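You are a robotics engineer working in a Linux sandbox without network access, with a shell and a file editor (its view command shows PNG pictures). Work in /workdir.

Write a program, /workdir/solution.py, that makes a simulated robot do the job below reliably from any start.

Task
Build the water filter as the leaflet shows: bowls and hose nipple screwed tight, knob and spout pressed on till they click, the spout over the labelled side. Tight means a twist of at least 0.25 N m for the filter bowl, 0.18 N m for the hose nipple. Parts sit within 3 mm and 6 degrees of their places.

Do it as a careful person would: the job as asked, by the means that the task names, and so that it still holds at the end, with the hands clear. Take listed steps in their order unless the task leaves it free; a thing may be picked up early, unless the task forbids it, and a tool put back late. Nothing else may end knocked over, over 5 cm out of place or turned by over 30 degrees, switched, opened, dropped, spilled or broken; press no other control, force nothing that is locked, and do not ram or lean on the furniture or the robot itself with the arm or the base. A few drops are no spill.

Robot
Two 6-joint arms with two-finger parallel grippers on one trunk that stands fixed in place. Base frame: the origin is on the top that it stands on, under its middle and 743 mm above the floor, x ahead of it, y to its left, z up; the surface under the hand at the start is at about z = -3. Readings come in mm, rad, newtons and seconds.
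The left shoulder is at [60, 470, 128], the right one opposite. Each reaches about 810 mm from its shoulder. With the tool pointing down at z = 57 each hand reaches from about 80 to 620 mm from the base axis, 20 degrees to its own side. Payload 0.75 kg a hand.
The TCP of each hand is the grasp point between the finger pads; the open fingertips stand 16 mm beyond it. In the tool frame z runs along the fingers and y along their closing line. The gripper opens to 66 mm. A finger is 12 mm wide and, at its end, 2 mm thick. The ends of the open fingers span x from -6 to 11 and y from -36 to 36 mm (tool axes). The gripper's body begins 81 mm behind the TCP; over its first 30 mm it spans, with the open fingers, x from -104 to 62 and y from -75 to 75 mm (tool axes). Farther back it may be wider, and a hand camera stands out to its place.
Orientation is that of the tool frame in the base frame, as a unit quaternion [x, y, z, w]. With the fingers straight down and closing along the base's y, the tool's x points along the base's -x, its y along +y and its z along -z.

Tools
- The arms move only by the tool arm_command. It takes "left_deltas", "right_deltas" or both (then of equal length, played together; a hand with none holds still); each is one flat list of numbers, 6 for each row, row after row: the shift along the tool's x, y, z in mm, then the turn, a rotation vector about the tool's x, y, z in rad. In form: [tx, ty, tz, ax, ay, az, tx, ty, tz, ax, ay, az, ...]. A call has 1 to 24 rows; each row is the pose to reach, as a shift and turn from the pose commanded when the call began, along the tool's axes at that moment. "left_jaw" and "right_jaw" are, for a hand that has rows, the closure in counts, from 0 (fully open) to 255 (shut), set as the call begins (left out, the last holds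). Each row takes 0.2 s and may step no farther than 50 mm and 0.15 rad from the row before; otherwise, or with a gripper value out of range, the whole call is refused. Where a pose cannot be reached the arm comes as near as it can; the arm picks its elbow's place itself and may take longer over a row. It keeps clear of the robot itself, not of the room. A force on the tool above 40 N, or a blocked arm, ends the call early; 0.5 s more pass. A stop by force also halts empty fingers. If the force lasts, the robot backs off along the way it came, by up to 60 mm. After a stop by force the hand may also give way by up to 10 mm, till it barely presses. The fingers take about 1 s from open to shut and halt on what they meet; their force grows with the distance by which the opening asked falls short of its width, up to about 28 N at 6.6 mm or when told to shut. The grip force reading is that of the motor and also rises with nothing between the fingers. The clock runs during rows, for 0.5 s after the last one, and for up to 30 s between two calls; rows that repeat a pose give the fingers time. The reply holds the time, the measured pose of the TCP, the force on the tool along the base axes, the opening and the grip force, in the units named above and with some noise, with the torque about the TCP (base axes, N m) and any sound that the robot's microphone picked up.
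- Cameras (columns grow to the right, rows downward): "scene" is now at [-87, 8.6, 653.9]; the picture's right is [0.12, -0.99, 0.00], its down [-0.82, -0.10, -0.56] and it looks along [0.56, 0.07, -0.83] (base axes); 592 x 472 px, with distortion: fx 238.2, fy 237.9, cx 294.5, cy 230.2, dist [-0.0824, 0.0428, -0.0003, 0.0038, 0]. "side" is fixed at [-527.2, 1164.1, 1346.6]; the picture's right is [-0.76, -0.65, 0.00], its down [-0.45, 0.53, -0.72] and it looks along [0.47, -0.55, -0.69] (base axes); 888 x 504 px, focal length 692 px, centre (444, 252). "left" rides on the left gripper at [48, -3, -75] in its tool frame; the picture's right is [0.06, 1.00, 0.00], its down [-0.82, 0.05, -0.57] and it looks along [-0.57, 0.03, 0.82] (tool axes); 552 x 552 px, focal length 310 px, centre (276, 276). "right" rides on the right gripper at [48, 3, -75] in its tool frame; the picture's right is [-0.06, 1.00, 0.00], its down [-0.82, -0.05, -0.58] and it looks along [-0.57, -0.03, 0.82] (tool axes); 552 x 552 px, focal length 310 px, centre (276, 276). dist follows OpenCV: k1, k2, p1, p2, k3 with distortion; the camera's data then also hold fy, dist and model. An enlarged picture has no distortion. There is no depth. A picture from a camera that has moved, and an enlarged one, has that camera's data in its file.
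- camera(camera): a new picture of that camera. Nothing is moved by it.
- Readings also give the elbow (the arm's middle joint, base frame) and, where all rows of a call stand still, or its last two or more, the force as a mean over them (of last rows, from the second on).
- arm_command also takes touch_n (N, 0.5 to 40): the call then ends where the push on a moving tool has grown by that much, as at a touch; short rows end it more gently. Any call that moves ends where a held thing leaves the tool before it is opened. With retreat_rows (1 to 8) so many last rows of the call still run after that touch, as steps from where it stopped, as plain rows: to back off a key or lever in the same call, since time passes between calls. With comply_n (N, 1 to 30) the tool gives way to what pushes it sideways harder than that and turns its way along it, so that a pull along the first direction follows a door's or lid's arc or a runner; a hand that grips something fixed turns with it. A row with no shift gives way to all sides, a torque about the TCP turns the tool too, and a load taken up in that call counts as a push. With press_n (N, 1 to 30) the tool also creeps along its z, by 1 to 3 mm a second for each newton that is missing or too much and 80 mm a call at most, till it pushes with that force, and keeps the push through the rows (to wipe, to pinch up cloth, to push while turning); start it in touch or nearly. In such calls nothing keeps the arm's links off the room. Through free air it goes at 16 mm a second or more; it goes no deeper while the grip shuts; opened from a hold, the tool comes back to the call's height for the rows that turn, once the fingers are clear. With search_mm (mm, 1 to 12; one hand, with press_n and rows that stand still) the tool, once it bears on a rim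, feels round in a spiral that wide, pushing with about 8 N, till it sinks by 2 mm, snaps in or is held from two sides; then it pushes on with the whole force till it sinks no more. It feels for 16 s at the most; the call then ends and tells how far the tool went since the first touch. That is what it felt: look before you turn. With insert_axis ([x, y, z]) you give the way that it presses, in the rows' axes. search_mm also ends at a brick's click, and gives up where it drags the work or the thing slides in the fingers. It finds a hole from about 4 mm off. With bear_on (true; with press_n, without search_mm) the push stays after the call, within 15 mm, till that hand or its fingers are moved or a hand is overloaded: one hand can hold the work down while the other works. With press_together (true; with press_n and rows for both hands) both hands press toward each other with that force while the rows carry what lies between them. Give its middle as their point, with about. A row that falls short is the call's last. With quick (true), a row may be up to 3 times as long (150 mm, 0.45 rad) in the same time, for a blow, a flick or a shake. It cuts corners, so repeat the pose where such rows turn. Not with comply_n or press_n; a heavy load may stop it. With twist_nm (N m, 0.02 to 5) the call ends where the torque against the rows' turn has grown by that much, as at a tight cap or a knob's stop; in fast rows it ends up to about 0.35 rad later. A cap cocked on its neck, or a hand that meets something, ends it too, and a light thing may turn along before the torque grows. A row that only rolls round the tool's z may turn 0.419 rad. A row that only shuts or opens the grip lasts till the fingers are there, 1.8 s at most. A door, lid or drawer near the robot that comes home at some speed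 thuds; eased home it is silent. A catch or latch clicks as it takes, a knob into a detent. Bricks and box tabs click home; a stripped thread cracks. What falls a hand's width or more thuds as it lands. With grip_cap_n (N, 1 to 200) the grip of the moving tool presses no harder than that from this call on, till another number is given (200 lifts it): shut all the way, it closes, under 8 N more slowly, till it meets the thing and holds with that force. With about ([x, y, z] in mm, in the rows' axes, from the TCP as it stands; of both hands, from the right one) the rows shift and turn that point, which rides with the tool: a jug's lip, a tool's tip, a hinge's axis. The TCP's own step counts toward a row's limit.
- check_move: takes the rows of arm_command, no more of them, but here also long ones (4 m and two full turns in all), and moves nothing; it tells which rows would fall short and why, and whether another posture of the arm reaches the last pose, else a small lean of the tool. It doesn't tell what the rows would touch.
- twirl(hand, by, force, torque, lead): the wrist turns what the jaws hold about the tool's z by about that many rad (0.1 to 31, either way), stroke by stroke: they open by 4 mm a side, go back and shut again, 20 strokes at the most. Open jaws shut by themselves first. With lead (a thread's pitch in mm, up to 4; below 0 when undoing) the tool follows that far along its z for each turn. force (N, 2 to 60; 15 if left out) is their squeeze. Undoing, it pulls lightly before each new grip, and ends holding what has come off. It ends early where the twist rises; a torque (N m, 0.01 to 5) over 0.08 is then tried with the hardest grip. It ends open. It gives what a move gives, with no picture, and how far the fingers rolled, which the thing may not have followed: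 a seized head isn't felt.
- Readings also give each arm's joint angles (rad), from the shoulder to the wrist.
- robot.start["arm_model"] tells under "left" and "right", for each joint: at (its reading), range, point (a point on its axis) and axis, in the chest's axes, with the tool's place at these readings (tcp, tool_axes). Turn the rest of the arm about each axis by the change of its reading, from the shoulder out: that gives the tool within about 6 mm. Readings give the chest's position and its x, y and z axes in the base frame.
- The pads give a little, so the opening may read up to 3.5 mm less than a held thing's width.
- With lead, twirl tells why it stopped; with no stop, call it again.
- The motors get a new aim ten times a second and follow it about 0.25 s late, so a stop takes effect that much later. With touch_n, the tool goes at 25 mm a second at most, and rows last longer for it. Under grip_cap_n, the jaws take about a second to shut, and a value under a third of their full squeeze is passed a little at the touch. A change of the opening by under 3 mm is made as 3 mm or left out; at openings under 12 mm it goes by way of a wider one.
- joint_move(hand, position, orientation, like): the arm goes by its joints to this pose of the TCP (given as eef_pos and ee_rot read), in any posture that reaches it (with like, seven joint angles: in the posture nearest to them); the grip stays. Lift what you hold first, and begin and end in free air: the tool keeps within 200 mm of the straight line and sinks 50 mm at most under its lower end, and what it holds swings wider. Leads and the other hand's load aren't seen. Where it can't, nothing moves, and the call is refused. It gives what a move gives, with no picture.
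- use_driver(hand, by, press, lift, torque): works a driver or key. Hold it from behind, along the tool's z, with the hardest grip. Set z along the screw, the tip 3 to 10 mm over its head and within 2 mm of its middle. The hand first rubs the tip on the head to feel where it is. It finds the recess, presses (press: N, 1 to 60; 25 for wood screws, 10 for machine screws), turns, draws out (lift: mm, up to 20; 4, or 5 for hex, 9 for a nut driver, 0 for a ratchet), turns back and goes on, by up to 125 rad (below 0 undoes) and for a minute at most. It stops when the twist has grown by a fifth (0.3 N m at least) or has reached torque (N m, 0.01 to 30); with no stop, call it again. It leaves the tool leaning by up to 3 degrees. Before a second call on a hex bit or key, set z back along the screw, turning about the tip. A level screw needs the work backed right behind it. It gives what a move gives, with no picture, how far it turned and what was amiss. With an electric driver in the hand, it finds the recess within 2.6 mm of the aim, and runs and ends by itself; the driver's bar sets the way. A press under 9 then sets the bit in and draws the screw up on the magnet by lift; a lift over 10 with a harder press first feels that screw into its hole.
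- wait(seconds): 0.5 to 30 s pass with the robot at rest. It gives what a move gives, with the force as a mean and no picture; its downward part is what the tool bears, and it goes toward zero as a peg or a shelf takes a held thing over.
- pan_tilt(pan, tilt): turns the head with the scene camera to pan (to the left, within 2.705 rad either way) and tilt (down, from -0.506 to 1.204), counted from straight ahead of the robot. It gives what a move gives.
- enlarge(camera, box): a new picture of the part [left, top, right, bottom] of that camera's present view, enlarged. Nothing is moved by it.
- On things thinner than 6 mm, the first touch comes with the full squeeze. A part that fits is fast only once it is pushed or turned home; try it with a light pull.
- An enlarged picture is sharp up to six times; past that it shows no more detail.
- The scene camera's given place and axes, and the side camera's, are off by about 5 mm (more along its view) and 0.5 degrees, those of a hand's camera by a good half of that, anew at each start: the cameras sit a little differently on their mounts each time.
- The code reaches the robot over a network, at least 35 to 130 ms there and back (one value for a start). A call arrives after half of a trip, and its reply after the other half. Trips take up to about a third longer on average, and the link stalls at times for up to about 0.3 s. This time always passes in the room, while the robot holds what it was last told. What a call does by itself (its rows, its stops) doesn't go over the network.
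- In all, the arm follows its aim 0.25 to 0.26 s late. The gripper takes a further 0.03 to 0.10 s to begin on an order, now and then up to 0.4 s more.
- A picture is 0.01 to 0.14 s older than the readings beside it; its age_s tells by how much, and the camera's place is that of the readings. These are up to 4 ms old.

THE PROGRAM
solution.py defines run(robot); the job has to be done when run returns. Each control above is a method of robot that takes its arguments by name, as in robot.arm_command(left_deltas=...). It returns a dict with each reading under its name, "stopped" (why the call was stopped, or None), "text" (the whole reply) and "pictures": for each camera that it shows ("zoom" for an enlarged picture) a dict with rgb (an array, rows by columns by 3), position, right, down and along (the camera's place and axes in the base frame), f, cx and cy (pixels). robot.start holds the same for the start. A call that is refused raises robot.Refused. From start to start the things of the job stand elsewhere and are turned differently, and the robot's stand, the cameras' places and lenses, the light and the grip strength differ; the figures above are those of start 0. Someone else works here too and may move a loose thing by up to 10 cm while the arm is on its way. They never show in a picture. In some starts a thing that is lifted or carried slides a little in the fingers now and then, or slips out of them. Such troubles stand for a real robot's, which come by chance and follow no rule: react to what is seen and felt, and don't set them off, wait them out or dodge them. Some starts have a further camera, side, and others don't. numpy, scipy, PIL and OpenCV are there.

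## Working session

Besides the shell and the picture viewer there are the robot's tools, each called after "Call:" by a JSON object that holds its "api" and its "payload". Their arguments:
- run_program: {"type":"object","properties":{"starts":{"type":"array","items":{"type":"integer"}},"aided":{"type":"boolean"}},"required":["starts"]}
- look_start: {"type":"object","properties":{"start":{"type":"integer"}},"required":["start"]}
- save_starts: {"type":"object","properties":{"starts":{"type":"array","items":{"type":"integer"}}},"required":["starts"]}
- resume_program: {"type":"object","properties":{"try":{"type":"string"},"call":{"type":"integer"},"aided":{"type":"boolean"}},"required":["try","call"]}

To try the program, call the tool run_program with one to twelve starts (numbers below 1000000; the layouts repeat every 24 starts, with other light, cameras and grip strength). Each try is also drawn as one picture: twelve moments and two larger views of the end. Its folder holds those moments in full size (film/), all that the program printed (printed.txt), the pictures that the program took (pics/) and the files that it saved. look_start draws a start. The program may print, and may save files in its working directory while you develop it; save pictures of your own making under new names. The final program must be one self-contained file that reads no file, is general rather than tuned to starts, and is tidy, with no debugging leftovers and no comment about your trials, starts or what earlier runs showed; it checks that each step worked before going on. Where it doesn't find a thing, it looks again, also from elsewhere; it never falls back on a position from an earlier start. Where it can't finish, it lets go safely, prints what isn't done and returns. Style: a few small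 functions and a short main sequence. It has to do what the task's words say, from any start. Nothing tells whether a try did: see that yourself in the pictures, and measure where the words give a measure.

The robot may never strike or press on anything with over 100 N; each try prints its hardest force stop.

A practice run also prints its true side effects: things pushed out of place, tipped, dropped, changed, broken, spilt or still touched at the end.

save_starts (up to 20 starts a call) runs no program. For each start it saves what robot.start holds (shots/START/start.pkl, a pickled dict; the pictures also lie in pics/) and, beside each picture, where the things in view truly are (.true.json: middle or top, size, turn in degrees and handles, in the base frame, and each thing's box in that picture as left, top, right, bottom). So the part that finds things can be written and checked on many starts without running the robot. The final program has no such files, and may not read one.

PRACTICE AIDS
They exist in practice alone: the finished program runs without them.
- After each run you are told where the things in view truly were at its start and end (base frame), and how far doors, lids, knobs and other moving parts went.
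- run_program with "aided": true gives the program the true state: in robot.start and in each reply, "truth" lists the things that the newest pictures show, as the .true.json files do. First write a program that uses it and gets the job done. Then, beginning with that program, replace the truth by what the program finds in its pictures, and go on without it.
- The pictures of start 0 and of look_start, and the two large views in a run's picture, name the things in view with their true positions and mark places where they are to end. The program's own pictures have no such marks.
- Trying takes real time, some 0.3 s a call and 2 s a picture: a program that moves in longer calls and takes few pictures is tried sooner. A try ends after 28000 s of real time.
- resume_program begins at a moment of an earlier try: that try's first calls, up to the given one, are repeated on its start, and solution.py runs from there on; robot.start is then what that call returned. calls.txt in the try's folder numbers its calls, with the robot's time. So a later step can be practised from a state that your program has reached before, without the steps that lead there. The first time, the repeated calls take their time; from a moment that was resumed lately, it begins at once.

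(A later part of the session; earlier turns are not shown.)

```bash
cd /workdir; ls; ls dev runs; cat dev/base.py; cat dev/k0.py
```

```text
dev
mont.py
pics
runs
shots
solution.py
start0
tmp
dev:
ba1.py
ba2.py
ba3.py
ba4.py
ba5.py
ba6.py
base.py
e1.py
e2.py
e3.py
e4.py
k0.py
kin1.py
lag.py
tools.py

runs:
001_start0
003_start0
004_start0
005_start0
006_start0
006_start4
006_start7
import pickle, time
import numpy as np
import cv2
from scipy.spatial.transform import Rotation as Rot
np.set_printoptions(precision=2, suppress=True, linewidth=200)
SIGN = {'left': -1.0, 'right': 1.0}
LO = np.array([-3.054, -1.815, 0.035, -3.054, -1.832, -3.054])
HI = np.array([3.054, 1.221, 3.106, 3.054, 2.199, 3.054])
def rx(a):
    c, s = np.cos(a), np.sin(a); return np.array([[1, 0, 0], [0, c, -s], [0, s, c]])
def ry(a):
    c, s = np.cos(a), np.sin(a); return np.array([[c, 0, s], [0, 1, 0], [-s, 0, c]])
def rz(a):
    c, s = np.cos(a), np.sin(a); return np.array([[c, -s, 0], [s, c, 0], [0, 0, 1]])
def pose(R, p):
    T = np.eye(4); T[:3, :3] = R; T[:3, 3] = p; return T
def inv(T):
    return pose(T[:3, :3].T, -T[:3, :3].T @ T[:3, 3])
def vec(T):
    return np.r_[T[:3, 3], Rot.from_matrix(T[:3, :3]).as_rotvec()]
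def unvec(v):
    return pose(Rot.from_rotvec(v[3:6]).as_matrix(), v[:3])
def fk(hand, q):
    s = SIGN[hand]
    R = rz(s * q[0]) @ ry(q[1])
    p = np.array([60, -470 * s, 128.0]) + R @ [59.55, 0, 300]
    R = R @ ry(q[2])
    p = p + R[:, 2] * 300
    R = R @ rz(s * q[3]) @ ry(q[4]) @ rz(s * q[5])
    return pose(R, p + R[:, 2] * 199.7)
def ik(hand, T):
    s = SIGN[hand]
    w = T[:3, 3] - T[:3, 2] * 199.7 - [60, -470 * s, 128.0]
    yaw = np.arctan2(w[1], w[0]); r = np.hypot(w[0], w[1]); d = np.hypot(r, w[2])
    L = np.hypot(59.55, 300); off = np.arctan2(59.55, 300)
    c = (d * d - L * L - 300 ** 2) / (2 * L * 300)
    if abs(c) > 1: return None
    bend = np.arccos(c)
    q1 = np.arctan2(r, w[2]) - np.arctan2(300 * np.sin(bend), L + 300 * np.cos(bend)) - off
    q2 = bend + off
    M = (rz(yaw) @ ry(q1 + q2)).T @ T[:3, :3]
    q = np.array([s * yaw, q1, q2, s * np.arctan2(M[1, 2], M[0, 2]), np.arccos(np.clip(M[2, 2], -1, 1)), s * np.arctan2(M[2, 1], -M[2, 0])])
    return q if np.all(q > LO) and np.all(q < HI) else None
def tool(hand, p, tilt=0.0, roll=0.0, lean=None):
    """tool leaning outward (from the shoulder) by tilt, rolled about its z"""
    s = SIGN[hand]
    yaw = np.arctan2(p[1] + 470 * s, p[0] - 60) if lean is None else lean
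    return pose(rz(yaw) @ ry(np.pi - tilt) @ rz(roll), p)

class Bot:
    def __init__(self, robot):
        self.robot = robot; self.r = robot.start; self.log = []; self.n = 0
        self.cmd = {h: self.read(h) for h in SIGN}
        self.note('start', {}, robot.start)
    def note(self, name, kw, r):
        d = {k: v for k, v in r.items() if k not in ('pictures',)}
        d['pictures'] = {k: {a: b for a, b in v.items() if a != 'rgb'} for k, v in r.get('pictures', {}).items()}
        self.log.append(dict(n=self.n, name=name, kw=kw, r=d, cmd={h: self.cmd[h].copy() for h in SIGN}, last={k: v for k, v in self.r.items() if k != 'pictures'}))
    def save(self):
        pickle.dump(self.log, open('log.pkl', 'wb'))
    def call(self, name, **kw):
        r = getattr(self.robot, name)(**kw); self.n += 1
        if 'left_eef_pos' in r: self.r = r
        self.note(name, kw, r)
        return r
    def read(self, h):
        return pose(Rot.from_quat(self.r[h + '_ee_rot']).as_matrix(), self.r[h + '_eef_pos'])
    def q(self, h):
        return np.array(self.r[h + '_joint angles'])[[0, 1, 3, 4, 5, 6]]
    def rows(self, h, poses, jaw=None, **kw):
        for i in range(0, len(poses), 24):
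            part = poses[i:i + 24]
            d = np.concatenate([vec(inv(self.cmd[h]) @ T) for T in part])
            a = {h + '_deltas': [float(x) for x in d]}
            if jaw is not None: a[h + '_jaw'] = int(jaw)
            self.cmd[h] = part[-1]
            r = self.call('arm_command', **a, **kw)
            if r['stopped']: print('STOPPED', self.n, r['stopped']); return r
        return r
    def line(self, h, T, step=30, turn=0.1, hold=0, **kw):
        A = self.cmd[h]; v = vec(inv(A) @ T)
        n = max(1, int(np.ceil(max(np.linalg.norm(v[:3]) / step, np.linalg.norm(v[3:]) / turn))))
        return self.rows(h, [A @ unvec(v * (i + 1) / n) for i in range(n)] + [T] * hold, **kw)
    def joint(self, h, T, step=35, turn=0.12, hold=0, **kw):
        a, b = ik(h, self.cmd[h]), ik(h, T)
        n = 1
        while True:
            P = [fk(h, a + (b - a) * i / n) for i in range(n + 1)]
            D = np.array([vec(inv(x) @ y) for x, y in zip(P, P[1:])])
            if np.linalg.norm(D[:, :3], axis=1).max() < step and np.linalg.norm(D[:, 3:], axis=1).max() < turn: break
            n += 1
        return self.rows(h, P[1:] + [T] * hold, **kw)
    def err(self, h):
        A, B = self.cmd[h], self.read(h)
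        return np.r_[B[:3, 3] - A[:3, 3], np.degrees(Rot.from_matrix(B[:3, :3] @ A[:3, :3].T).as_rotvec())]
def run(robot):
    b = Bot(robot)
    try: main(b)
    finally: b.save()
def frames(hand,q):
    s=SIGN[hand]; out=[]; R=rz(s*q[0]); p=np.array([60,-470*s,128.]); out.append((p,s*R[:,2])); out.append((p,R[:,1]))
    R=R@ry(q[1]); p=p+R@[59.55,0,300]; out.append((p,R[:,1])); R=R@ry(q[2]); out.append((p+R[:,2]*200,s*R[:,2])); p=p+R[:,2]*300
    R=R@rz(s*q[3]); out.append((p,R[:,1])); R=R@ry(q[4]); out.append((p+R[:,2]*100,s*R[:,2])); return out
def jac(hand,q):
    p=fk(hand,q)[:3,3]
    return np.array([np.r_[np.cross(a,p-o)/1000,a] for o,a in frames(hand,q)]).T
def grav(hand,q):
    F=frames(hand,q); T=fk(hand,q)
    masses=[(1,(F[1][0]+F[2][0])/2+ (F[2][0]-F[1][0])*.2,.8),(2,(F[2][0]+F[3][0])/2,.35),(3,(F[3][0]+F[4][0])/2,.4),(5,T[:3,3]-T[:3,2]*110,.75)]
    return np.array([sum(np.cross(c-F[j][0],[0,0,-9.81*m])@F[j][1] for k,c,m in masses if k>=j)/1000 for j in range(6)])
OFF = {'left': np.radians([-0.86, 0.7, -0.18, 1.36, 2.48, 1.5]), 'right': np.radians([0.6, -0.1, 0.75, -0.38, -0.88, -2.7])}
CAM = {'left': pose(Rot.from_matrix([[0.0607,-0.8157,-0.5753],[0.9982,0.05,0.0345],[0.0006,-0.5764,0.8172]]).as_matrix(),[48,-3,-75]),
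       'right': pose(Rot.from_matrix([[-0.0607,-0.8157,-0.5753],[0.9982,-0.05,-0.0345],[-0.0006,-0.5764,0.8172]]).as_matrix(),[48,3,-75])}
def nom(h, T): return fk(h, ik(h, T) - OFF[h])
def jm(b, h, T):
    b.cmd[h] = T
    return b.call('joint_move', hand=h, position=T[:3, 3].tolist(), orientation=Rot.from_matrix(T[:3, :3]).as_quat().tolist())
def show(b, h, tag):
    q = b.q(h); tau = jac(h, q).T @ np.r_[b.r[h + '_force'], b.r[h + '_ft_torque']]
    print(tag, b.r['t'], 'q', np.degrees(q), 'lag', np.degrees(q - ik(h, b.cmd[h])), 'tau', tau)
def zoom(b, h, X, half):
    C = fk(h, b.q(h) + OFF[h]) @ CAM[h]; Y = inv(C) @ np.r_[X, 1]
    u = Y[:2] / Y[2] * 309.5 + 276; r = max(half / Y[2] * 309.5, 46)
    u = np.clip(u, r, 552 - r)
    return b.call('enlarge', camera=h, box=[int(u[0] - r), int(u[1] - r), int(u[0] + r), int(u[1] + r)])
```

```bash
cd /workdir; cat dev/lag.py; cat dev/e4.py; cat dev/tools.py; cat mont.py
```

```text
from tools import *
from base import *
for d in sorted(glob.glob('/workdir/runs/*'))[-3:]:
    log,_=load(d)
    for h in SIGN:
        rec=[];prev=None;synced=False;holds=[]
        for e in log:
            if e['name']=='joint_move' and e['kw']['hand']==h: synced=True
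            if not synced or not (h+'_deltas' in e['kw'] or e['name']=='joint_move'): continue
            r=e['r']; q=ik(h,pose(Rot.from_quat(r[h+'_ee_rot']).as_matrix(),r[h+'_eef_pos'])); c=ik(h,e['cmd'][h])
            if prev is not None:
                rec.append((np.degrees(q-c),np.degrees(c-prev[1]),np.degrees(q-prev[0]),grav(h,q),len(e['kw'][h+'_deltas'])//6))
            prev=(q,c)
        L,dc,dq,g,n=map(np.array,zip(*rec)); print(d[-10:],h)
        for j in range(6):
            m=(abs(dc[:,j])>1.4); s=np.sign(dc[:,j]); A=np.c_[np.ones(len(s)),g[:,j],-s,-s*abs(g[:,j])] if j in(1,2) else np.c_[np.ones(len(s)),g[:,j],-s]
            x=np.linalg.lstsq(A[m],L[m,j],rcond=None)[0]; res=L[:,j]-A@x
            out=[]
            for lo,hi,nn in ((2,999,None),(1.4,1.6,4),(.29,.31,1),(.29,.31,6),(.09,.11,1)):
                k=(abs(dc[:,j])>lo)&(abs(dc[:,j])<hi)&((n==nn) if nn else True); out.append('%5.2f/%.2f'%((res*s)[k].mean(),(res*s)[k].std()))
            k=abs(dc[:,j])<1e-3
            print('  ',j,x,out,'hold move sd %.2f'%dq[k,j].std())
def main(b):
    rng = np.random.default_rng(1)
    for h in SIGN:
        s = SIGN[h]
        T = b.read(h); T[2, 3] = 330; b.line(h, T)
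        T = tool(h, [250, -s * 350, 330]); jm(b, h, T)
        for k in range(4): b.rows(h, [T] * 2)
        for k in range(9):
            while True:
                T = tool(h, [rng.uniform(100, 330), -s * rng.uniform(60, 450), rng.uniform(240, 330)], rng.uniform(0, .5), rng.uniform(-1, 1))
                if ik(h, T) is not None: break
            b.joint(h, T, hold=k % 3)
            q = ik(h, T); d = rng.choice([-1, 1], 6)
            for st, n in ((1.5, 4), (.3, 1), (.3, 6), (.1, 1), (.1, 1), (0, 1)):
                b.rows(h, [fk(h, q + np.radians(d * st * (i + 1) / n)) for i in range(n)]); q = q + np.radians(d * st)
        b.joint(h, tool(h, [250, -s * 620, 330]))
import glob, pickle, json, sys
import numpy as np, cv2
from PIL import Image
sys.path.insert(0,'/workdir/dev'); sys.path.insert(0,'/workdir')
from mont import mont
def load(run):
    d = glob.glob(f'/workdir/runs/{run:03d}_*')[0] if isinstance(run,int) else run
    log = pickle.load(open(d + '/log.pkl', 'rb'))
    files = sorted(glob.glob(d + '/pics/*.png'), key=lambda f: int(f.split('/')[-1].split('_')[0]))
    files = [f for f in files if not f.split('/')[-1].startswith('000_')]
    out = []; k = 0
    for e in log[1:]:
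        for name, p in e['r']['pictures'].items():
            while k < len(files):
                j = json.load(open(files[k][:-3] + 'json')); k += 1
                if np.allclose(j['position'], p['position'], atol=0.11) and abs(j['cx']-p['cx'])<0.11: break
            else: continue
            p = dict(p); p['file'] = files[k-1]; p['cam'] = e['kw'].get('camera'); p['state'] = e['last']; p['n'] = e['n']; p['cmd']=e['cmd']; p['truth']=e['r'].get('truth'); p['kind']=name
            out.append(p)
    return log, out
def rgb(p): return np.array(Image.open(p['file']).convert('RGB'))
def camT(p):
    T = np.eye(4); R = np.c_[p['right'], p['down'], p['along']]; u, _, v = np.linalg.svd(R); T[:3, :3] = u @ v; T[:3, 3] = p['position']; return T
def back(p, uv, z):
    T = camT(p); d = T[:3, :3] @ [(uv[0] - p['cx']) / p['f'], (uv[1] - p['cy']) / p['f'], 1]
    return T[:3, 3] + d * (z - T[2, 3]) / d[2]
import sys
from PIL import Image, ImageDraw
def mont(files, out, cols=3, w=None, label=True):
    ims=[Image.open(f).convert('RGB') if isinstance(f,str) else Image.fromarray(f) for f in files]
    if w: ims=[i.resize((w,int(i.height*w/i.width)),Image.LANCZOS) for i in ims]
    W=max(i.width for i in ims); H=max(i.height for i in ims)
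    rows=(len(ims)+cols-1)//cols
    M=Image.new('RGB',(W*cols,H*rows))
    for k,i in enumerate(ims):
        M.paste(i,((k%cols)*W,(k//cols)*H))
        if label and isinstance(files[k],str):
            ImageDraw.Draw(M).text(((k%cols)*W+3,(k//cols)*H+3),'/'.join(files[k].split('/')[-3:]),fill=(255,255,0))
    M.save(out)
if __name__=='__main__':
    mont(sys.argv[4:],sys.argv[1],int(sys.argv[2]),int(sys.argv[3]) or None)
```

```bash
cd /workdir/dev; sed -i "s/or e\['name'\]=='joint_move'): continue/or (e['name']=='joint_move' and e['kw']['hand']==h)): continue/" lag.py; python3 lag.py
```

```text
006_start0 left
   0 [0.16 0.   0.29] ['-0.09/0.24', ' 0.11/0.23', ' 0.14/0.33', ' 0.19/0.42', ' 0.20/0.55'] hold move sd 0.15
   1 [0.12 0.17 0.13 0.13] ['-0.07/0.32', ' 0.07/0.12', ' 0.11/0.16', ' 0.20/0.14', ' 0.18/0.11'] hold move sd 0.04
   2 [ 1.13 -0.15 -1.97  0.7 ] ['-0.07/0.41', ' 0.08/0.21', ' 0.13/0.16', ' 0.10/0.12', ' 0.10/0.17'] hold move sd 0.05
   3 [-0.14  0.61  0.08] [' 0.02/0.12', '-0.02/0.13', ' 0.08/0.19', '-0.03/0.19', '-0.11/0.34'] hold move sd 0.10
   4 [0.1  0.11 0.14] ['-0.02/0.29', ' 0.01/0.11', ' 0.02/0.13', ' 0.07/0.15', ' 0.06/0.15'] hold move sd 0.04
   5 [0.04 0.   0.3 ] [' 0.07/0.26', '-0.07/0.24', '-0.07/0.28', '-0.01/0.19', '-0.02/0.49'] hold move sd 0.12
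006_start0 right
   0 [0.19 0.   0.18] ['-0.06/0.32', ' 0.05/0.25', ' 0.01/0.26', ' 0.07/0.27', '-0.01/0.23'] hold move sd 0.03
   1 [0.12 0.1  0.06 0.11] [' 0.01/0.14', '-0.01/0.13', ' 0.03/0.15', ' 0.05/0.08', ' 0.04/0.12'] hold move sd 0.01
   2 [ 1.8  -0.33 -1.07  0.47] ['-0.03/0.21', ' 0.03/0.12', ' 0.10/0.23', ' 0.23/0.10', ' 0.18/0.12'] hold move sd 0.05
   3 [-0.07 -1.4   0.12] [' 0.02/0.12', '-0.02/0.14', '-0.11/0.21', '-0.07/0.15', '-0.10/0.15'] hold move sd 0.01
   4 [0.09 0.86 0.12] [' 0.04/0.11', '-0.04/0.13', '-0.04/0.15', ' 0.14/0.24', ' 0.06/0.17'] hold move sd 0.03
   5 [ 0.12 -0.    0.28] ['-0.00/0.26', ' 0.01/0.27', ' 0.20/0.34', ' 0.17/0.32', ' 0.12/0.23'] hold move sd 0.04
006_start4 left
   0 [-0.04  0.    0.45] [' 0.03/0.43', '-0.03/0.18', ' 0.19/0.33', ' 0.14/0.33', ' 0.20/0.40'] hold move sd 0.05
   1 [0.18 0.13 0.29 0.04] ['-0.12/0.20', ' 0.13/0.12', ' 0.11/0.17', ' 0.10/0.15', ' 0.09/0.12'] hold move sd 0.02
   2 [-0.02  0.16 -1.77  0.68] ['-0.22/0.21', ' 0.24/0.11', ' 0.21/0.15', ' 0.24/0.15', ' 0.23/0.12'] hold move sd 0.06
   3 [0.04 1.47 0.12] [' 0.04/0.19', '-0.04/0.14', '-0.07/0.16', '-0.03/0.21', ' 0.03/0.30'] hold move sd 0.03
   4 [-0.04  0.66  0.19] ['-0.00/0.26', ' 0.00/0.13', ' 0.08/0.17', ' 0.15/0.21', ' 0.10/0.15'] hold move sd 0.03
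   5 [-0.07 -0.    0.28] ['-0.03/0.47', ' 0.03/0.37', ' 0.04/0.26', ' 0.25/0.37', ' 0.24/0.39'] hold move sd 0.05
006_start4 right
   0 [0.04 0.   0.42] [' 0.10/0.18', '-0.09/0.17', ' 0.03/0.33', ' 0.10/0.29', ' 0.12/0.41'] hold move sd 0.02
   1 [-0.18  0.17  0.48 -0.02] ['-0.03/0.17', ' 0.03/0.14', ' 0.02/0.17', ' 0.06/0.19', ' 0.03/0.20'] hold move sd 0.01
   2 [-0.25  0.29  0.99 -0.14] ['-0.00/0.24', ' 0.00/0.18', ' 0.04/0.23', ' 0.13/0.22', ' 0.10/0.21'] hold move sd 0.03
   3 [-0.05  2.61  0.12] [' 0.04/0.16', '-0.04/0.15', '-0.11/0.21', '-0.03/0.11', '-0.07/0.22'] hold move sd 0.03
   4 [-0.   -0.2   0.14] [' 0.02/0.20', '-0.02/0.09', ' 0.00/0.23', ' 0.01/0.19', ' 0.01/0.19'] hold move sd 0.01
   5 [0.05 0.   0.35] ['-0.11/0.24', ' 0.12/0.24', ' 0.22/0.26', ' 0.17/0.33', ' 0.15/0.42'] hold move sd 0.02
006_start7 left
   0 [-0.01  0.    0.44] ['-0.07/0.42', ' 0.08/0.24', '-0.07/0.32', ' 0.31/0.27', ' 0.37/0.36'] hold move sd 0.04
   1 [0.02 0.15 0.07 0.09] [' 0.01/0.14', '-0.01/0.09', ' 0.01/0.12', ' 0.06/0.11', ' 0.04/0.13'] hold move sd 0.03
   2 [-0.31  0.26  2.19 -0.48] [' 0.03/0.12', '-0.03/0.09', '-0.01/0.14', ' 0.10/0.13', ' 0.10/0.15'] hold move sd 0.04
   3 [ 0.05 -4.33  0.15] [' 0.05/0.17', '-0.05/0.20', '-0.11/0.32', ' 0.01/0.10', '-0.08/0.25'] hold move sd 0.14
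   4 [0.01 0.67 0.13] [' 0.01/0.14', '-0.00/0.10', '-0.01/0.19', ' 0.10/0.12', ' 0.06/0.17'] hold move sd 0.04
   5 [0.01 0.   0.27] ['-0.10/0.54', ' 0.10/0.28', ' 0.35/0.43', ' 0.09/0.18', '-0.05/0.28'] hold move sd 0.10
006_start7 right
   0 [0.   0.   0.27] [' 0.08/0.16', '-0.07/0.18', '-0.21/0.18', '-0.04/0.20', '-0.04/0.21'] hold move sd 0.04
   1 [-0.07  0.16  0.34  0.06] ['-0.01/0.18', ' 0.01/0.11', '-0.02/0.12', ' 0.06/0.12', ' 0.04/0.11'] hold move sd 0.02
   2 [-1.7   0.65  0.21  0.09] ['-0.03/0.31', ' 0.03/0.19', ' 0.05/0.21', ' 0.09/0.12', ' 0.10/0.18'] hold move sd 0.06
   3 [0.02 7.22 0.06] [' 0.02/0.10', '-0.02/0.14', ' 0.02/0.21', ' 0.08/0.15', ' 0.07/0.16'] hold move sd 0.03
   4 [0.01 1.48 0.1 ] ['-0.00/0.16', ' 0.00/0.16', ' 0.05/0.16', ' 0.04/0.14', ' 0.08/0.14'] hold move sd 0.05
   5 [-0.02  0.    0.37] ['-0.09/0.26', ' 0.10/0.19', ' 0.10/0.28', ' 0.13/0.20', ' 0.08/0.26'] hold move sd 0.03
```

View /workdir/start0/pics/000_scene.png

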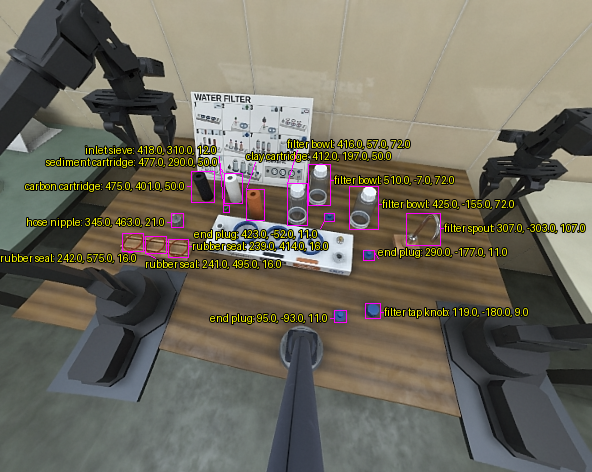

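```bash
cd /workdir; cat dev/ba4.py; cat dev/ba6.py; cat shots/0/*scene*.true.json | head -c 3000; ls shots/0 shots/0/*
```

```text
"""profile fits on start 0"""
from ba3 import *
G, Ds = pickle.load(open('/workdir/tmp/ba3.pkl', 'rb'))
ALL = [p for run in (3, 4) for p in load(run)[1] if p['cam'] != 'side' and p['kind'] != 'scene' and not (p['cam'] == 'scene' and run != 3)]
for p in ALL: p['T'] = cam(G, p)
H = headT(G)
def outline(prof, eye, creases, n=48):
    prof = np.array(prof, float); d = np.roll(prof, -1, 0) - prof; L = np.linalg.norm(d, axis=1); nr = np.c_[d[:, 1], -d[:, 0]] / L[:, None]
    a = np.arange(n) * 2 * np.pi / n; c = np.c_[np.cos(a), np.sin(a), 0 * a]; Z = np.array([0, 0, 1.]); out = []
    for i, (r, z) in enumerate(prof):
        na, nb = nr[i - 1], nr[i]
        if r > 0 and na[0] * nb[1] - na[1] * nb[0] > 0:
            P = c * r + Z * z; v = eye - P; v /= np.linalg.norm(v, axis=1)[:, None]
            A, B = c * na[0] + Z * na[1], c * nb[0] + Z * nb[1]; fa, fb = (A * v).sum(1), (B * v).sum(1)
            ok = (fa * fb < 0) | ((i in creases) & (fa > 0) & (fb > 0))
            N = np.cross(np.cross(Z, c), v); N *= np.sign((N * (A + B)).sum(1))[:, None]
            for k in np.where(ok)[0]: out.append((i, 0, a[k], *N[k], *(A + B)[k]))
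        if nb[0] > .3 and L[i] > 3:
            x = (nb[0] * r - nb[1] * (eye[2] - z)) / (nb[0] * np.hypot(*eye[:2]))
            if abs(x) < 1:
                for s in (-1, 1):
                    an = np.arctan2(eye[1], eye[0]) + s * np.arccos(x); N = [nb[0] * np.cos(an), nb[0] * np.sin(an), nb[1]]
                    for t in np.linspace(0, 1, int(L[i] / 2) + 2)[1:-1]: out.append((i, t, an, *N, *N))
    o = np.array(out); P = pts(prof, o)
    mask = np.zeros((800, 200), np.uint8); cv2.fillPoly(mask, [np.round(prof * 4 + [0, 40]).astype(np.int32)], 1)
    v = eye - P; v /= np.linalg.norm(v, axis=1)[:, None]
    Q = (P + .45 * o[:, 6:] / np.linalg.norm(o[:, 6:], axis=1)[:, None])[:, None] + v[:, None] * np.arange(2, 150, 1.)[None, :, None]
    hit = mask[np.clip(np.round(Q[..., 2] * 4 + 40), 0, 799).astype(int), np.clip(np.round(np.hypot(Q[..., 0], Q[..., 1]) * 4), 0, 199).astype(int)].any(1)
    return o[~hit]
def pts(prof, o):
    prof = np.array(prof, float); i = o[:, 0].astype(int); rz_ = prof[i] * (1 - o[:, 1:2]) + np.roll(prof, -1, 0)[i] * o[:, 1:2]
    return np.c_[rz_[:, 0] * np.cos(o[:, 2]), rz_[:, 0] * np.sin(o[:, 2]), rz_[:, 1]]
def uedges(p, P, N, Lmm):
    im = cv2.GaussianBlur(rgb(p).astype(np.float32), (0, 0), .8); T = p['T']; uv = proj(p, T, P); n = (N @ T[:3, :3])[:, :2]; n /= np.linalg.norm(n, axis=1)[:, None]
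    k = p['f'] / np.median((P - T[:3, 3]) @ T[:3, 2]); L = max(1.5, Lmm * k); s = np.arange(-L - 1.5, L + 1.6, .5)
    pr = sample(im, uv[:, None] + n[:, None] * s[None, :, None]); d = np.linalg.norm(pr[:, :-4] - pr[:, 4:], axis=2)
    j = np.argmax(d[:, 1:-1] * (1 - .5 * (s[3:-3] / L) ** 2), 1) + 1; i = np.arange(len(j)); a, b, c = d[i, j - 1], d[i, j], d[i, j + 1]
    e = uv + n * (s[j + 2] + .5 * np.clip(.5 * (a - c) / np.minimum(a - 2 * b + c, -1e-6), -1, 1))[:, None]
    ok = (b > 7) & (b >= a) & (b >= c) & (uv > 5).all(1) & (uv[:, 0] < im.shape[1] - 5) & (uv[:, 1] < im.shape[0] - 5)
    return ok, e, n, k
def fitprof(name, fn, g, places, creases=(), fixed=(), minpx=1.0, pz=.3):
    keys = [k for k in g if k not in fixed]; places = np.array(places, float); pl0 = places.copy(); g0 = dict(g)
    if pz < 10:
        grid = np.stack(np.meshgrid(*[np.arange(-5, 5.1, .5)] * 3), -1).reshape(-1, 3)
        for j, c in enumerate(places):
            sc = np.zeros(len(grid))
            for p in ALL:
                Y = inv(p['T']) @ np.r_[c + [0, 0, np.array(fn(**g))[:, 1].mean()], 1]
                if Y[2] < 30 or p['f'] / Y[2] < minpx: continue
                u = Y[:2] / Y[2] * p['f'] + [p['cx'], p['cy']]
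                if (u < 0).any() or (u > 560).any(): continue
                o = outline(fn(**g), p['T'][:3, 3] - c, creases); P = pts(fn(**g), o) + c; n = (o[:, 3:6] @ p['T'][:3, :3])[:, :2]; n /= np.linalg.norm(n, axis=1)[:, None]
                k = p['f'] / Y[2]; im = cv2.GaussianBlur(rgb(p).astype(np.float32), (0, 0), max(.8, .4 * k))
                uv = proj(p, p['T'], (P[None] + grid[:, None]).reshape(-1, 3)).reshape(len(grid), -1, 2); e = max(1, .5 * k)
                sc += np.minimum(np.linalg.norm(sample(im, uv + n * e) - sample(im, uv - n * e), axis=2), 20).mean(1)
            places[j] = c + grid[np.argmax(sc)]
        pl0 = places.copy(); pz = .1
    for Lmm in (1.5, 1.5, 1, .7):
        E = []
        for j, c in enumerate(places):
            for p in ALL:
                Y = inv(p['T']) @ np.r_[c + [0, 0, np.array(fn(**g))[:, 1].mean()], 1]
                if Y[2] < 30 or p['f'] / Y[2] < minpx: continue
                u = Y[:2] / Y[2] * p['f'] + [p['cx'], p['cy']]
                if (u < 0).any() or (u > 560).any(): continue
                o = outline(fn(**g), p['T'][:3, 3] - c, creases); ok, e, n, k = uedges(p, pts(fn(**g), o) + c, o[:, 3:6], Lmm)
                if ok.mean() > .4: E.append((j, p, o[ok], e[ok], n[ok], k))
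        from scipy.optimize import least_squares
        def f(x):
            pr = fn(**dict(g, **dict(zip(keys, x)))); pl = x[len(keys):].reshape(-1, 3)
            return np.concatenate([((proj(p, p['T'], pts(pr, o) + pl[j]) - e) * n).sum(1) / k ** .5 for j, p, o, e, n, k in E] + [((pl - pl0) * [.05, .05, pz]).ravel(), (x[:len(keys)] - [g0[k] for k in keys]) * .1])
        r = least_squares(f, np.r_[[g[k] for k in keys], places.ravel()], loss='cauchy', f_scale=.3 * Lmm, max_nfev=30)
        g = dict(g, **dict(zip(keys, r.x))); places = r.x[len(keys):].reshape(-1, 3)
    print(name, len(E), 'res %.2f' % np.median(abs(r.fun)), {k: round(float(v), 2) for k, v in g.items()}, '\n   ', places.round(1).tolist(), (inv(H) @ np.r_[places[0], 1])[:3])
    ims = []
    for j, p, o, e, n, k in sorted(E, key=lambda e: -e[5])[:2]:
        im = rgb(p); uv = proj(p, p['T'], pts(fn(**g), outline(fn(**g), p['T'][:3, 3] - places[j], creases)) + places[j])
        for u in uv: cv2.circle(im, tuple(np.round(u * 16).astype(int)), 20, (255, 255, 0), -1, cv2.LINE_AA, 4)
        lo, hi = uv.min(0), uv.max(0); m = (lo + hi) / 2; h = (hi - lo).max() * .6
        ims.append(cv2.warpAffine(im, np.array([[150 / h, 0, 150 - m[0] * 150 / h], [0, 150 / h, 150 - m[1] * 150 / h]]), (300, 300), flags=cv2.INTER_AREA))
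    return ims
hp = lambda x, y: (H @ [x, y, 0, 1])[:3]
if __name__ == '__main__':
    I = []
    I += fitprof('cart', lambda ri, r, h: [(ri, 0), (r, 0), (r, h), (ri, h)], dict(ri=9, r=22.5, h=106.4), [(412, 197, -3), (477, 290, -3), (475, 401, -3)], (2, 3))
    I += fitprof('plug', lambda a, z1, r, z2, b, h: [(0, 0), (a - 1, 0), (a, 2), (a, z1), (r, z1), (r, z2), (b, z2), (b, h), (0, h)], dict(a=8, z1=11, r=16, z2=14.5, b=6.5, h=27), [(95, -93, -3), (423, -52, -3), (290, -177, -3)], pz=3)
    I += fitprof('sieve', lambda a, z1, r, z2, b, h: [(0, 0), (a, 0), (a, z1), (r, z1), (r, z2), (b, z2), (b, h), (0, h)], dict(a=6.8, z1=14, r=10.5, z2=18, b=4.7, h=29), [(418, 310, -3)], pz=3)
    I += fitprof('nipple', lambda r, z1, r2, z2, b, c, h: [(0, 0), (r, 0), (r, z1), (r2, z2), (b, z2), (b, 33), (b + .7, 33.1), (b, 40), (b + .7, 40.1), (c, h), (0, h)], dict(r=15.5, z1=26, r2=13, z2=28, b=4.7, c=4.2, h=47), [(345, 463, -3)], pz=3)
    I += fitprof('knob', lambda r, z1, r2, h: [(0, 0), (r, 0), (r, z1), (r2, h), (0, h)], dict(r=16, z1=21.5, r2=14, h=23.4), [(119, -180, -3)], pz=3)
    I += fitprof('collar', lambda ri, r, r2, h: [(ri, 0), (r, 0), (r2, h), (ri, h)], dict(ri=27, r=32, r2=33, h=19), [(416, 57, -3), (510, -7, -3), (425, -155, -3)], (3,), pz=3)
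    I += fitprof('cap', lambda r0, r, z, h: [(0, z), (r0, z), (r, h), (0, h)], dict(r0=20.5, r=20, z=128, h=149), [(416, 57, -3), (510, -7, -3), (425, -155, -3)], pz=3)
    I += fitprof('seal', lambda R, r: [(R + r * np.cos(a), 2 + r * np.sin(a)) for a in np.arange(12) * np.pi / 6], dict(R=30.5, r=2), [(241, 495, 14), (239, 414, 14)], minpx=.8)
    I += fitprof('inlet', lambda ri, r, h, hi: [(ri, 0), (r, 0), (r, h), (ri + 1.5, h), (ri, hi)], dict(ri=7.5, r=11, h=20, hi=18.5), [hp(0, 185)], (4,), pz=30)
    I += fitprof('outlet', lambda ri, r, h, hi: [(ri, 0), (r, 0), (r, h), (ri + 2, h), (ri, hi)], dict(ri=7.5, r=15, h=19, hi=17), [hp(-37, -188)], (2, 3), pz=30)
    I += fitprof('stem', lambda r, h, a, h2, b, h3: [(0, 0), (r, 0), (r, h), (a, h), (a, h2), (b, h3), (0, h3)], dict(r=12.5, h=8, a=4.2, h2=19.5, b=2.8, h3=22.5), [hp(27, -188)], (2,), pz=30)
    I += fitprof('spigot', lambda a, h2, b, h3: [(0, 0), (a, 0), (a, h2), (b, h3), (0, h3)], dict(a=7.4, h2=15, b=4.8, h3=20), [hp(0, 101), hp(0, 0), hp(0, -101)], pz=30)
    mont(I[:16]+I[20:22], '/workdir/tmp/a.png', 6)
src=open('ba5.py').read(); exec(src[:src.index('for extra,usetruth')])
R5=load(5)[1]
FE=[(0,1),(1,2),(2,3),(3,0),(0,4),(1,5),(2,6),(3,7)]
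def wedge(g,w,side):
    zt,xa,xb,sa,sb,y0,t0,ki,ko=g; V=[]
    for d in (0,35):
        V+=[(xa+sa*d,w/2+y0+ki*d,zt-d),(xa+sa*d,w/2+y0+t0+ko*d,zt-d),(xb-sb*d,w/2+y0+t0+ko*d,zt-d),(xb-sb*d,w/2+y0+ki*d,zt-d)]
    return np.array(V)*[1,side,1]
def fing(g,w,eye):
    out=[]
    for side in (1,-1):
        V=wedge(g,w,side); c=V.mean(0)
        for a,b in FE:
            N=np.cross(V[b]-V[a],eye-V[a]); N/=np.linalg.norm(N); d=(V-V[a])@N
            if d.min()>-1e-6: N=-N
            elif d.max()>1e-6: continue
            for t in np.linspace(0,1,int(np.linalg.norm(V[b]-V[a]))+2)[1:-1]: out.append((side,a,b,t,*N))
    return np.array(out)
def fpts(g,w,o):
    V=wedge(g,w,1); P=V[o[:,1].astype(int)]*(1-o[:,3:4])+V[o[:,2].astype(int)]*o[:,3:4]; P[:,1]*=o[:,0]; return P
X0['fing']=np.array([16,5,-5,.3,.3,-.5,1.2,.09,.42]); X0['leftbase']=np.array([7.66,1.31,1.1,0,-.33,0]); X0['leftoff']=np.array([-.36,.5,.04,1.36,2.33,1.4]); X0['leftcam']=np.array([-1.1,0,-.9,0,0,0])
X0['rightbase']=np.array([-.28,.39,1.05,-.13,0,0]);X0['rightoff']=np.array([.24,-.12,.37,-.58,-.75,-2.8]);X0['rightcam']=np.array([1.4,-.6,-5.1,-.35,-.2,-.1]); X0['head']=np.array([298.606,103.603,36.247,-3.763,1.0]); X0['things']=tr.copy(); X0['scene']=np.array([5.2,1.71,2.69,.28,-.21,0])
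def toolT(X,h,q):
    S=pose(np.eye(3),[60,-470*SIGN[h],128]); return S@unvec(X[h+'base']*D)@inv(S)@fk(h,q+np.radians(X[h+'off']))
FV=[]
for p in R5:
    s=p['state']
    if p['cam']=='right' and p['kind']=='zoom':
        FV.append((p,'cross',ik('right',camT(p)@inv(CAM['right'])),ik('left',pose(Rot.from_quat(s['left_ee_rot']).as_matrix(),s['left_eef_pos'])),s['left_opening']))
for p in R5+ALL[:50]:
    if p['cam'] in SIGN and (p['kind']!='zoom' or p['cam']=='left' and '005_' in p['file']):
        w=p['state'][p['cam']+'_opening']
        w={10:66*35/255,19:66*75/255,30:66*115/255,40:66*155/255,53:66*205/255}.get(int(w),w)
        if 12<w: FV.append((p,'own',0,0,w))
def relT(X,v):
    p,kind,qr,ql,w=v
    return CAM[p['cam']]@unvec(X[p['cam']+'cam']*D) if kind=='own' else inv(toolT(X,'left',ql))@toolT(X,'right',qr)@CAM['right']@unvec(X['rightcam']*D)
keys=['head','scene','things','fing']+[h+k for h in SIGN for k in ['off','cam','base']]
def unpack(x):
    X=dict(X0);k=0
    for key in keys: X[key]=x[k:k+len(X0[key])];k+=len(X0[key])
    return X
x=np.concatenate([X0[k] for k in keys])
for Lmm in (4,3,2,1,.7,.5):
    X=unpack(x); EF=[]
    for v in FV:
        p=dict(v[0],T=relT(X,v)); o=fing(X['fing'],v[4],p['T'][:3,3])
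        if v[1]=='own': o=o[~((o[:,1]>=0)&(o[:,2]>3)&(o[:,3]>.75))]
        ok,e,n,k=uedges(p,fpts(X['fing'],v[4],o),o[:,4:],Lmm); EF.append((v,o[ok],e[ok],n[ok],k))
    def f(x):
        X=unpack(x)
        return np.r_[res(X)*.4,np.concatenate([((proj(v[0],relT(X,v),fpts(X['fing'],v[4],o))-e)*n).sum(1)/k**.5*.3/max(1,Lmm) for v,o,e,n,k in EF])],np.r_[(X['things']-tr),X['leftbase'][5]*10,X['rightbase'][5]*10]
    for it in range(3):
        r,pr=f(x); J=np.array([(np.concatenate(f(x+np.eye(len(x))[k]*1e-3))-np.r_[r,pr])/1e-3 for k in range(len(x))]).T; w=np.r_[1/(1+(r/.2)**2),np.ones(len(pr))]
        x=x-np.linalg.solve(J.T@(J*w[:,None])+1e-3*np.eye(len(x)),J.T@(np.r_[r,pr]*w))
    X=unpack(x); print(Lmm,X['fing'],np.median(abs(r[len(res(X)):])))
print({k:np.round(X[k],3).tolist() for k in keys if k!='things'})
pickle.dump(X,open('/workdir/tmp/ba6.pkl','wb'))
I=[]
for v in [FV[i] for i in (0,2,3,7,10,30,33,37,-1)]:
    im=rgb(v[0]); T=relT(X,v); o=fing(X['fing'],v[4],T[:3,3])
    for u in proj(v[0],T,fpts(X['fing'],v[4],o)): cv2.circle(im,tuple(np.round(u*16).astype(int)),20,(255,0,0),-1,cv2.LINE_AA,4)
    I.append(im)
mont(I,'/workdir/tmp/a.png',5,360)
shots/0/start.pkl

shots/0:
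pics
start.pkl

shots/0/pics:
000_left.json
000_left.png
000_left.true.json
000_right.json
000_right.png
000_right.true.json
000_scene.json
000_scene.png
000_scene.true.json
000_side.json
000_side.png
000_side.true.jsoncat: 'shots/0/*scene*.true.json': No such file or directory
```

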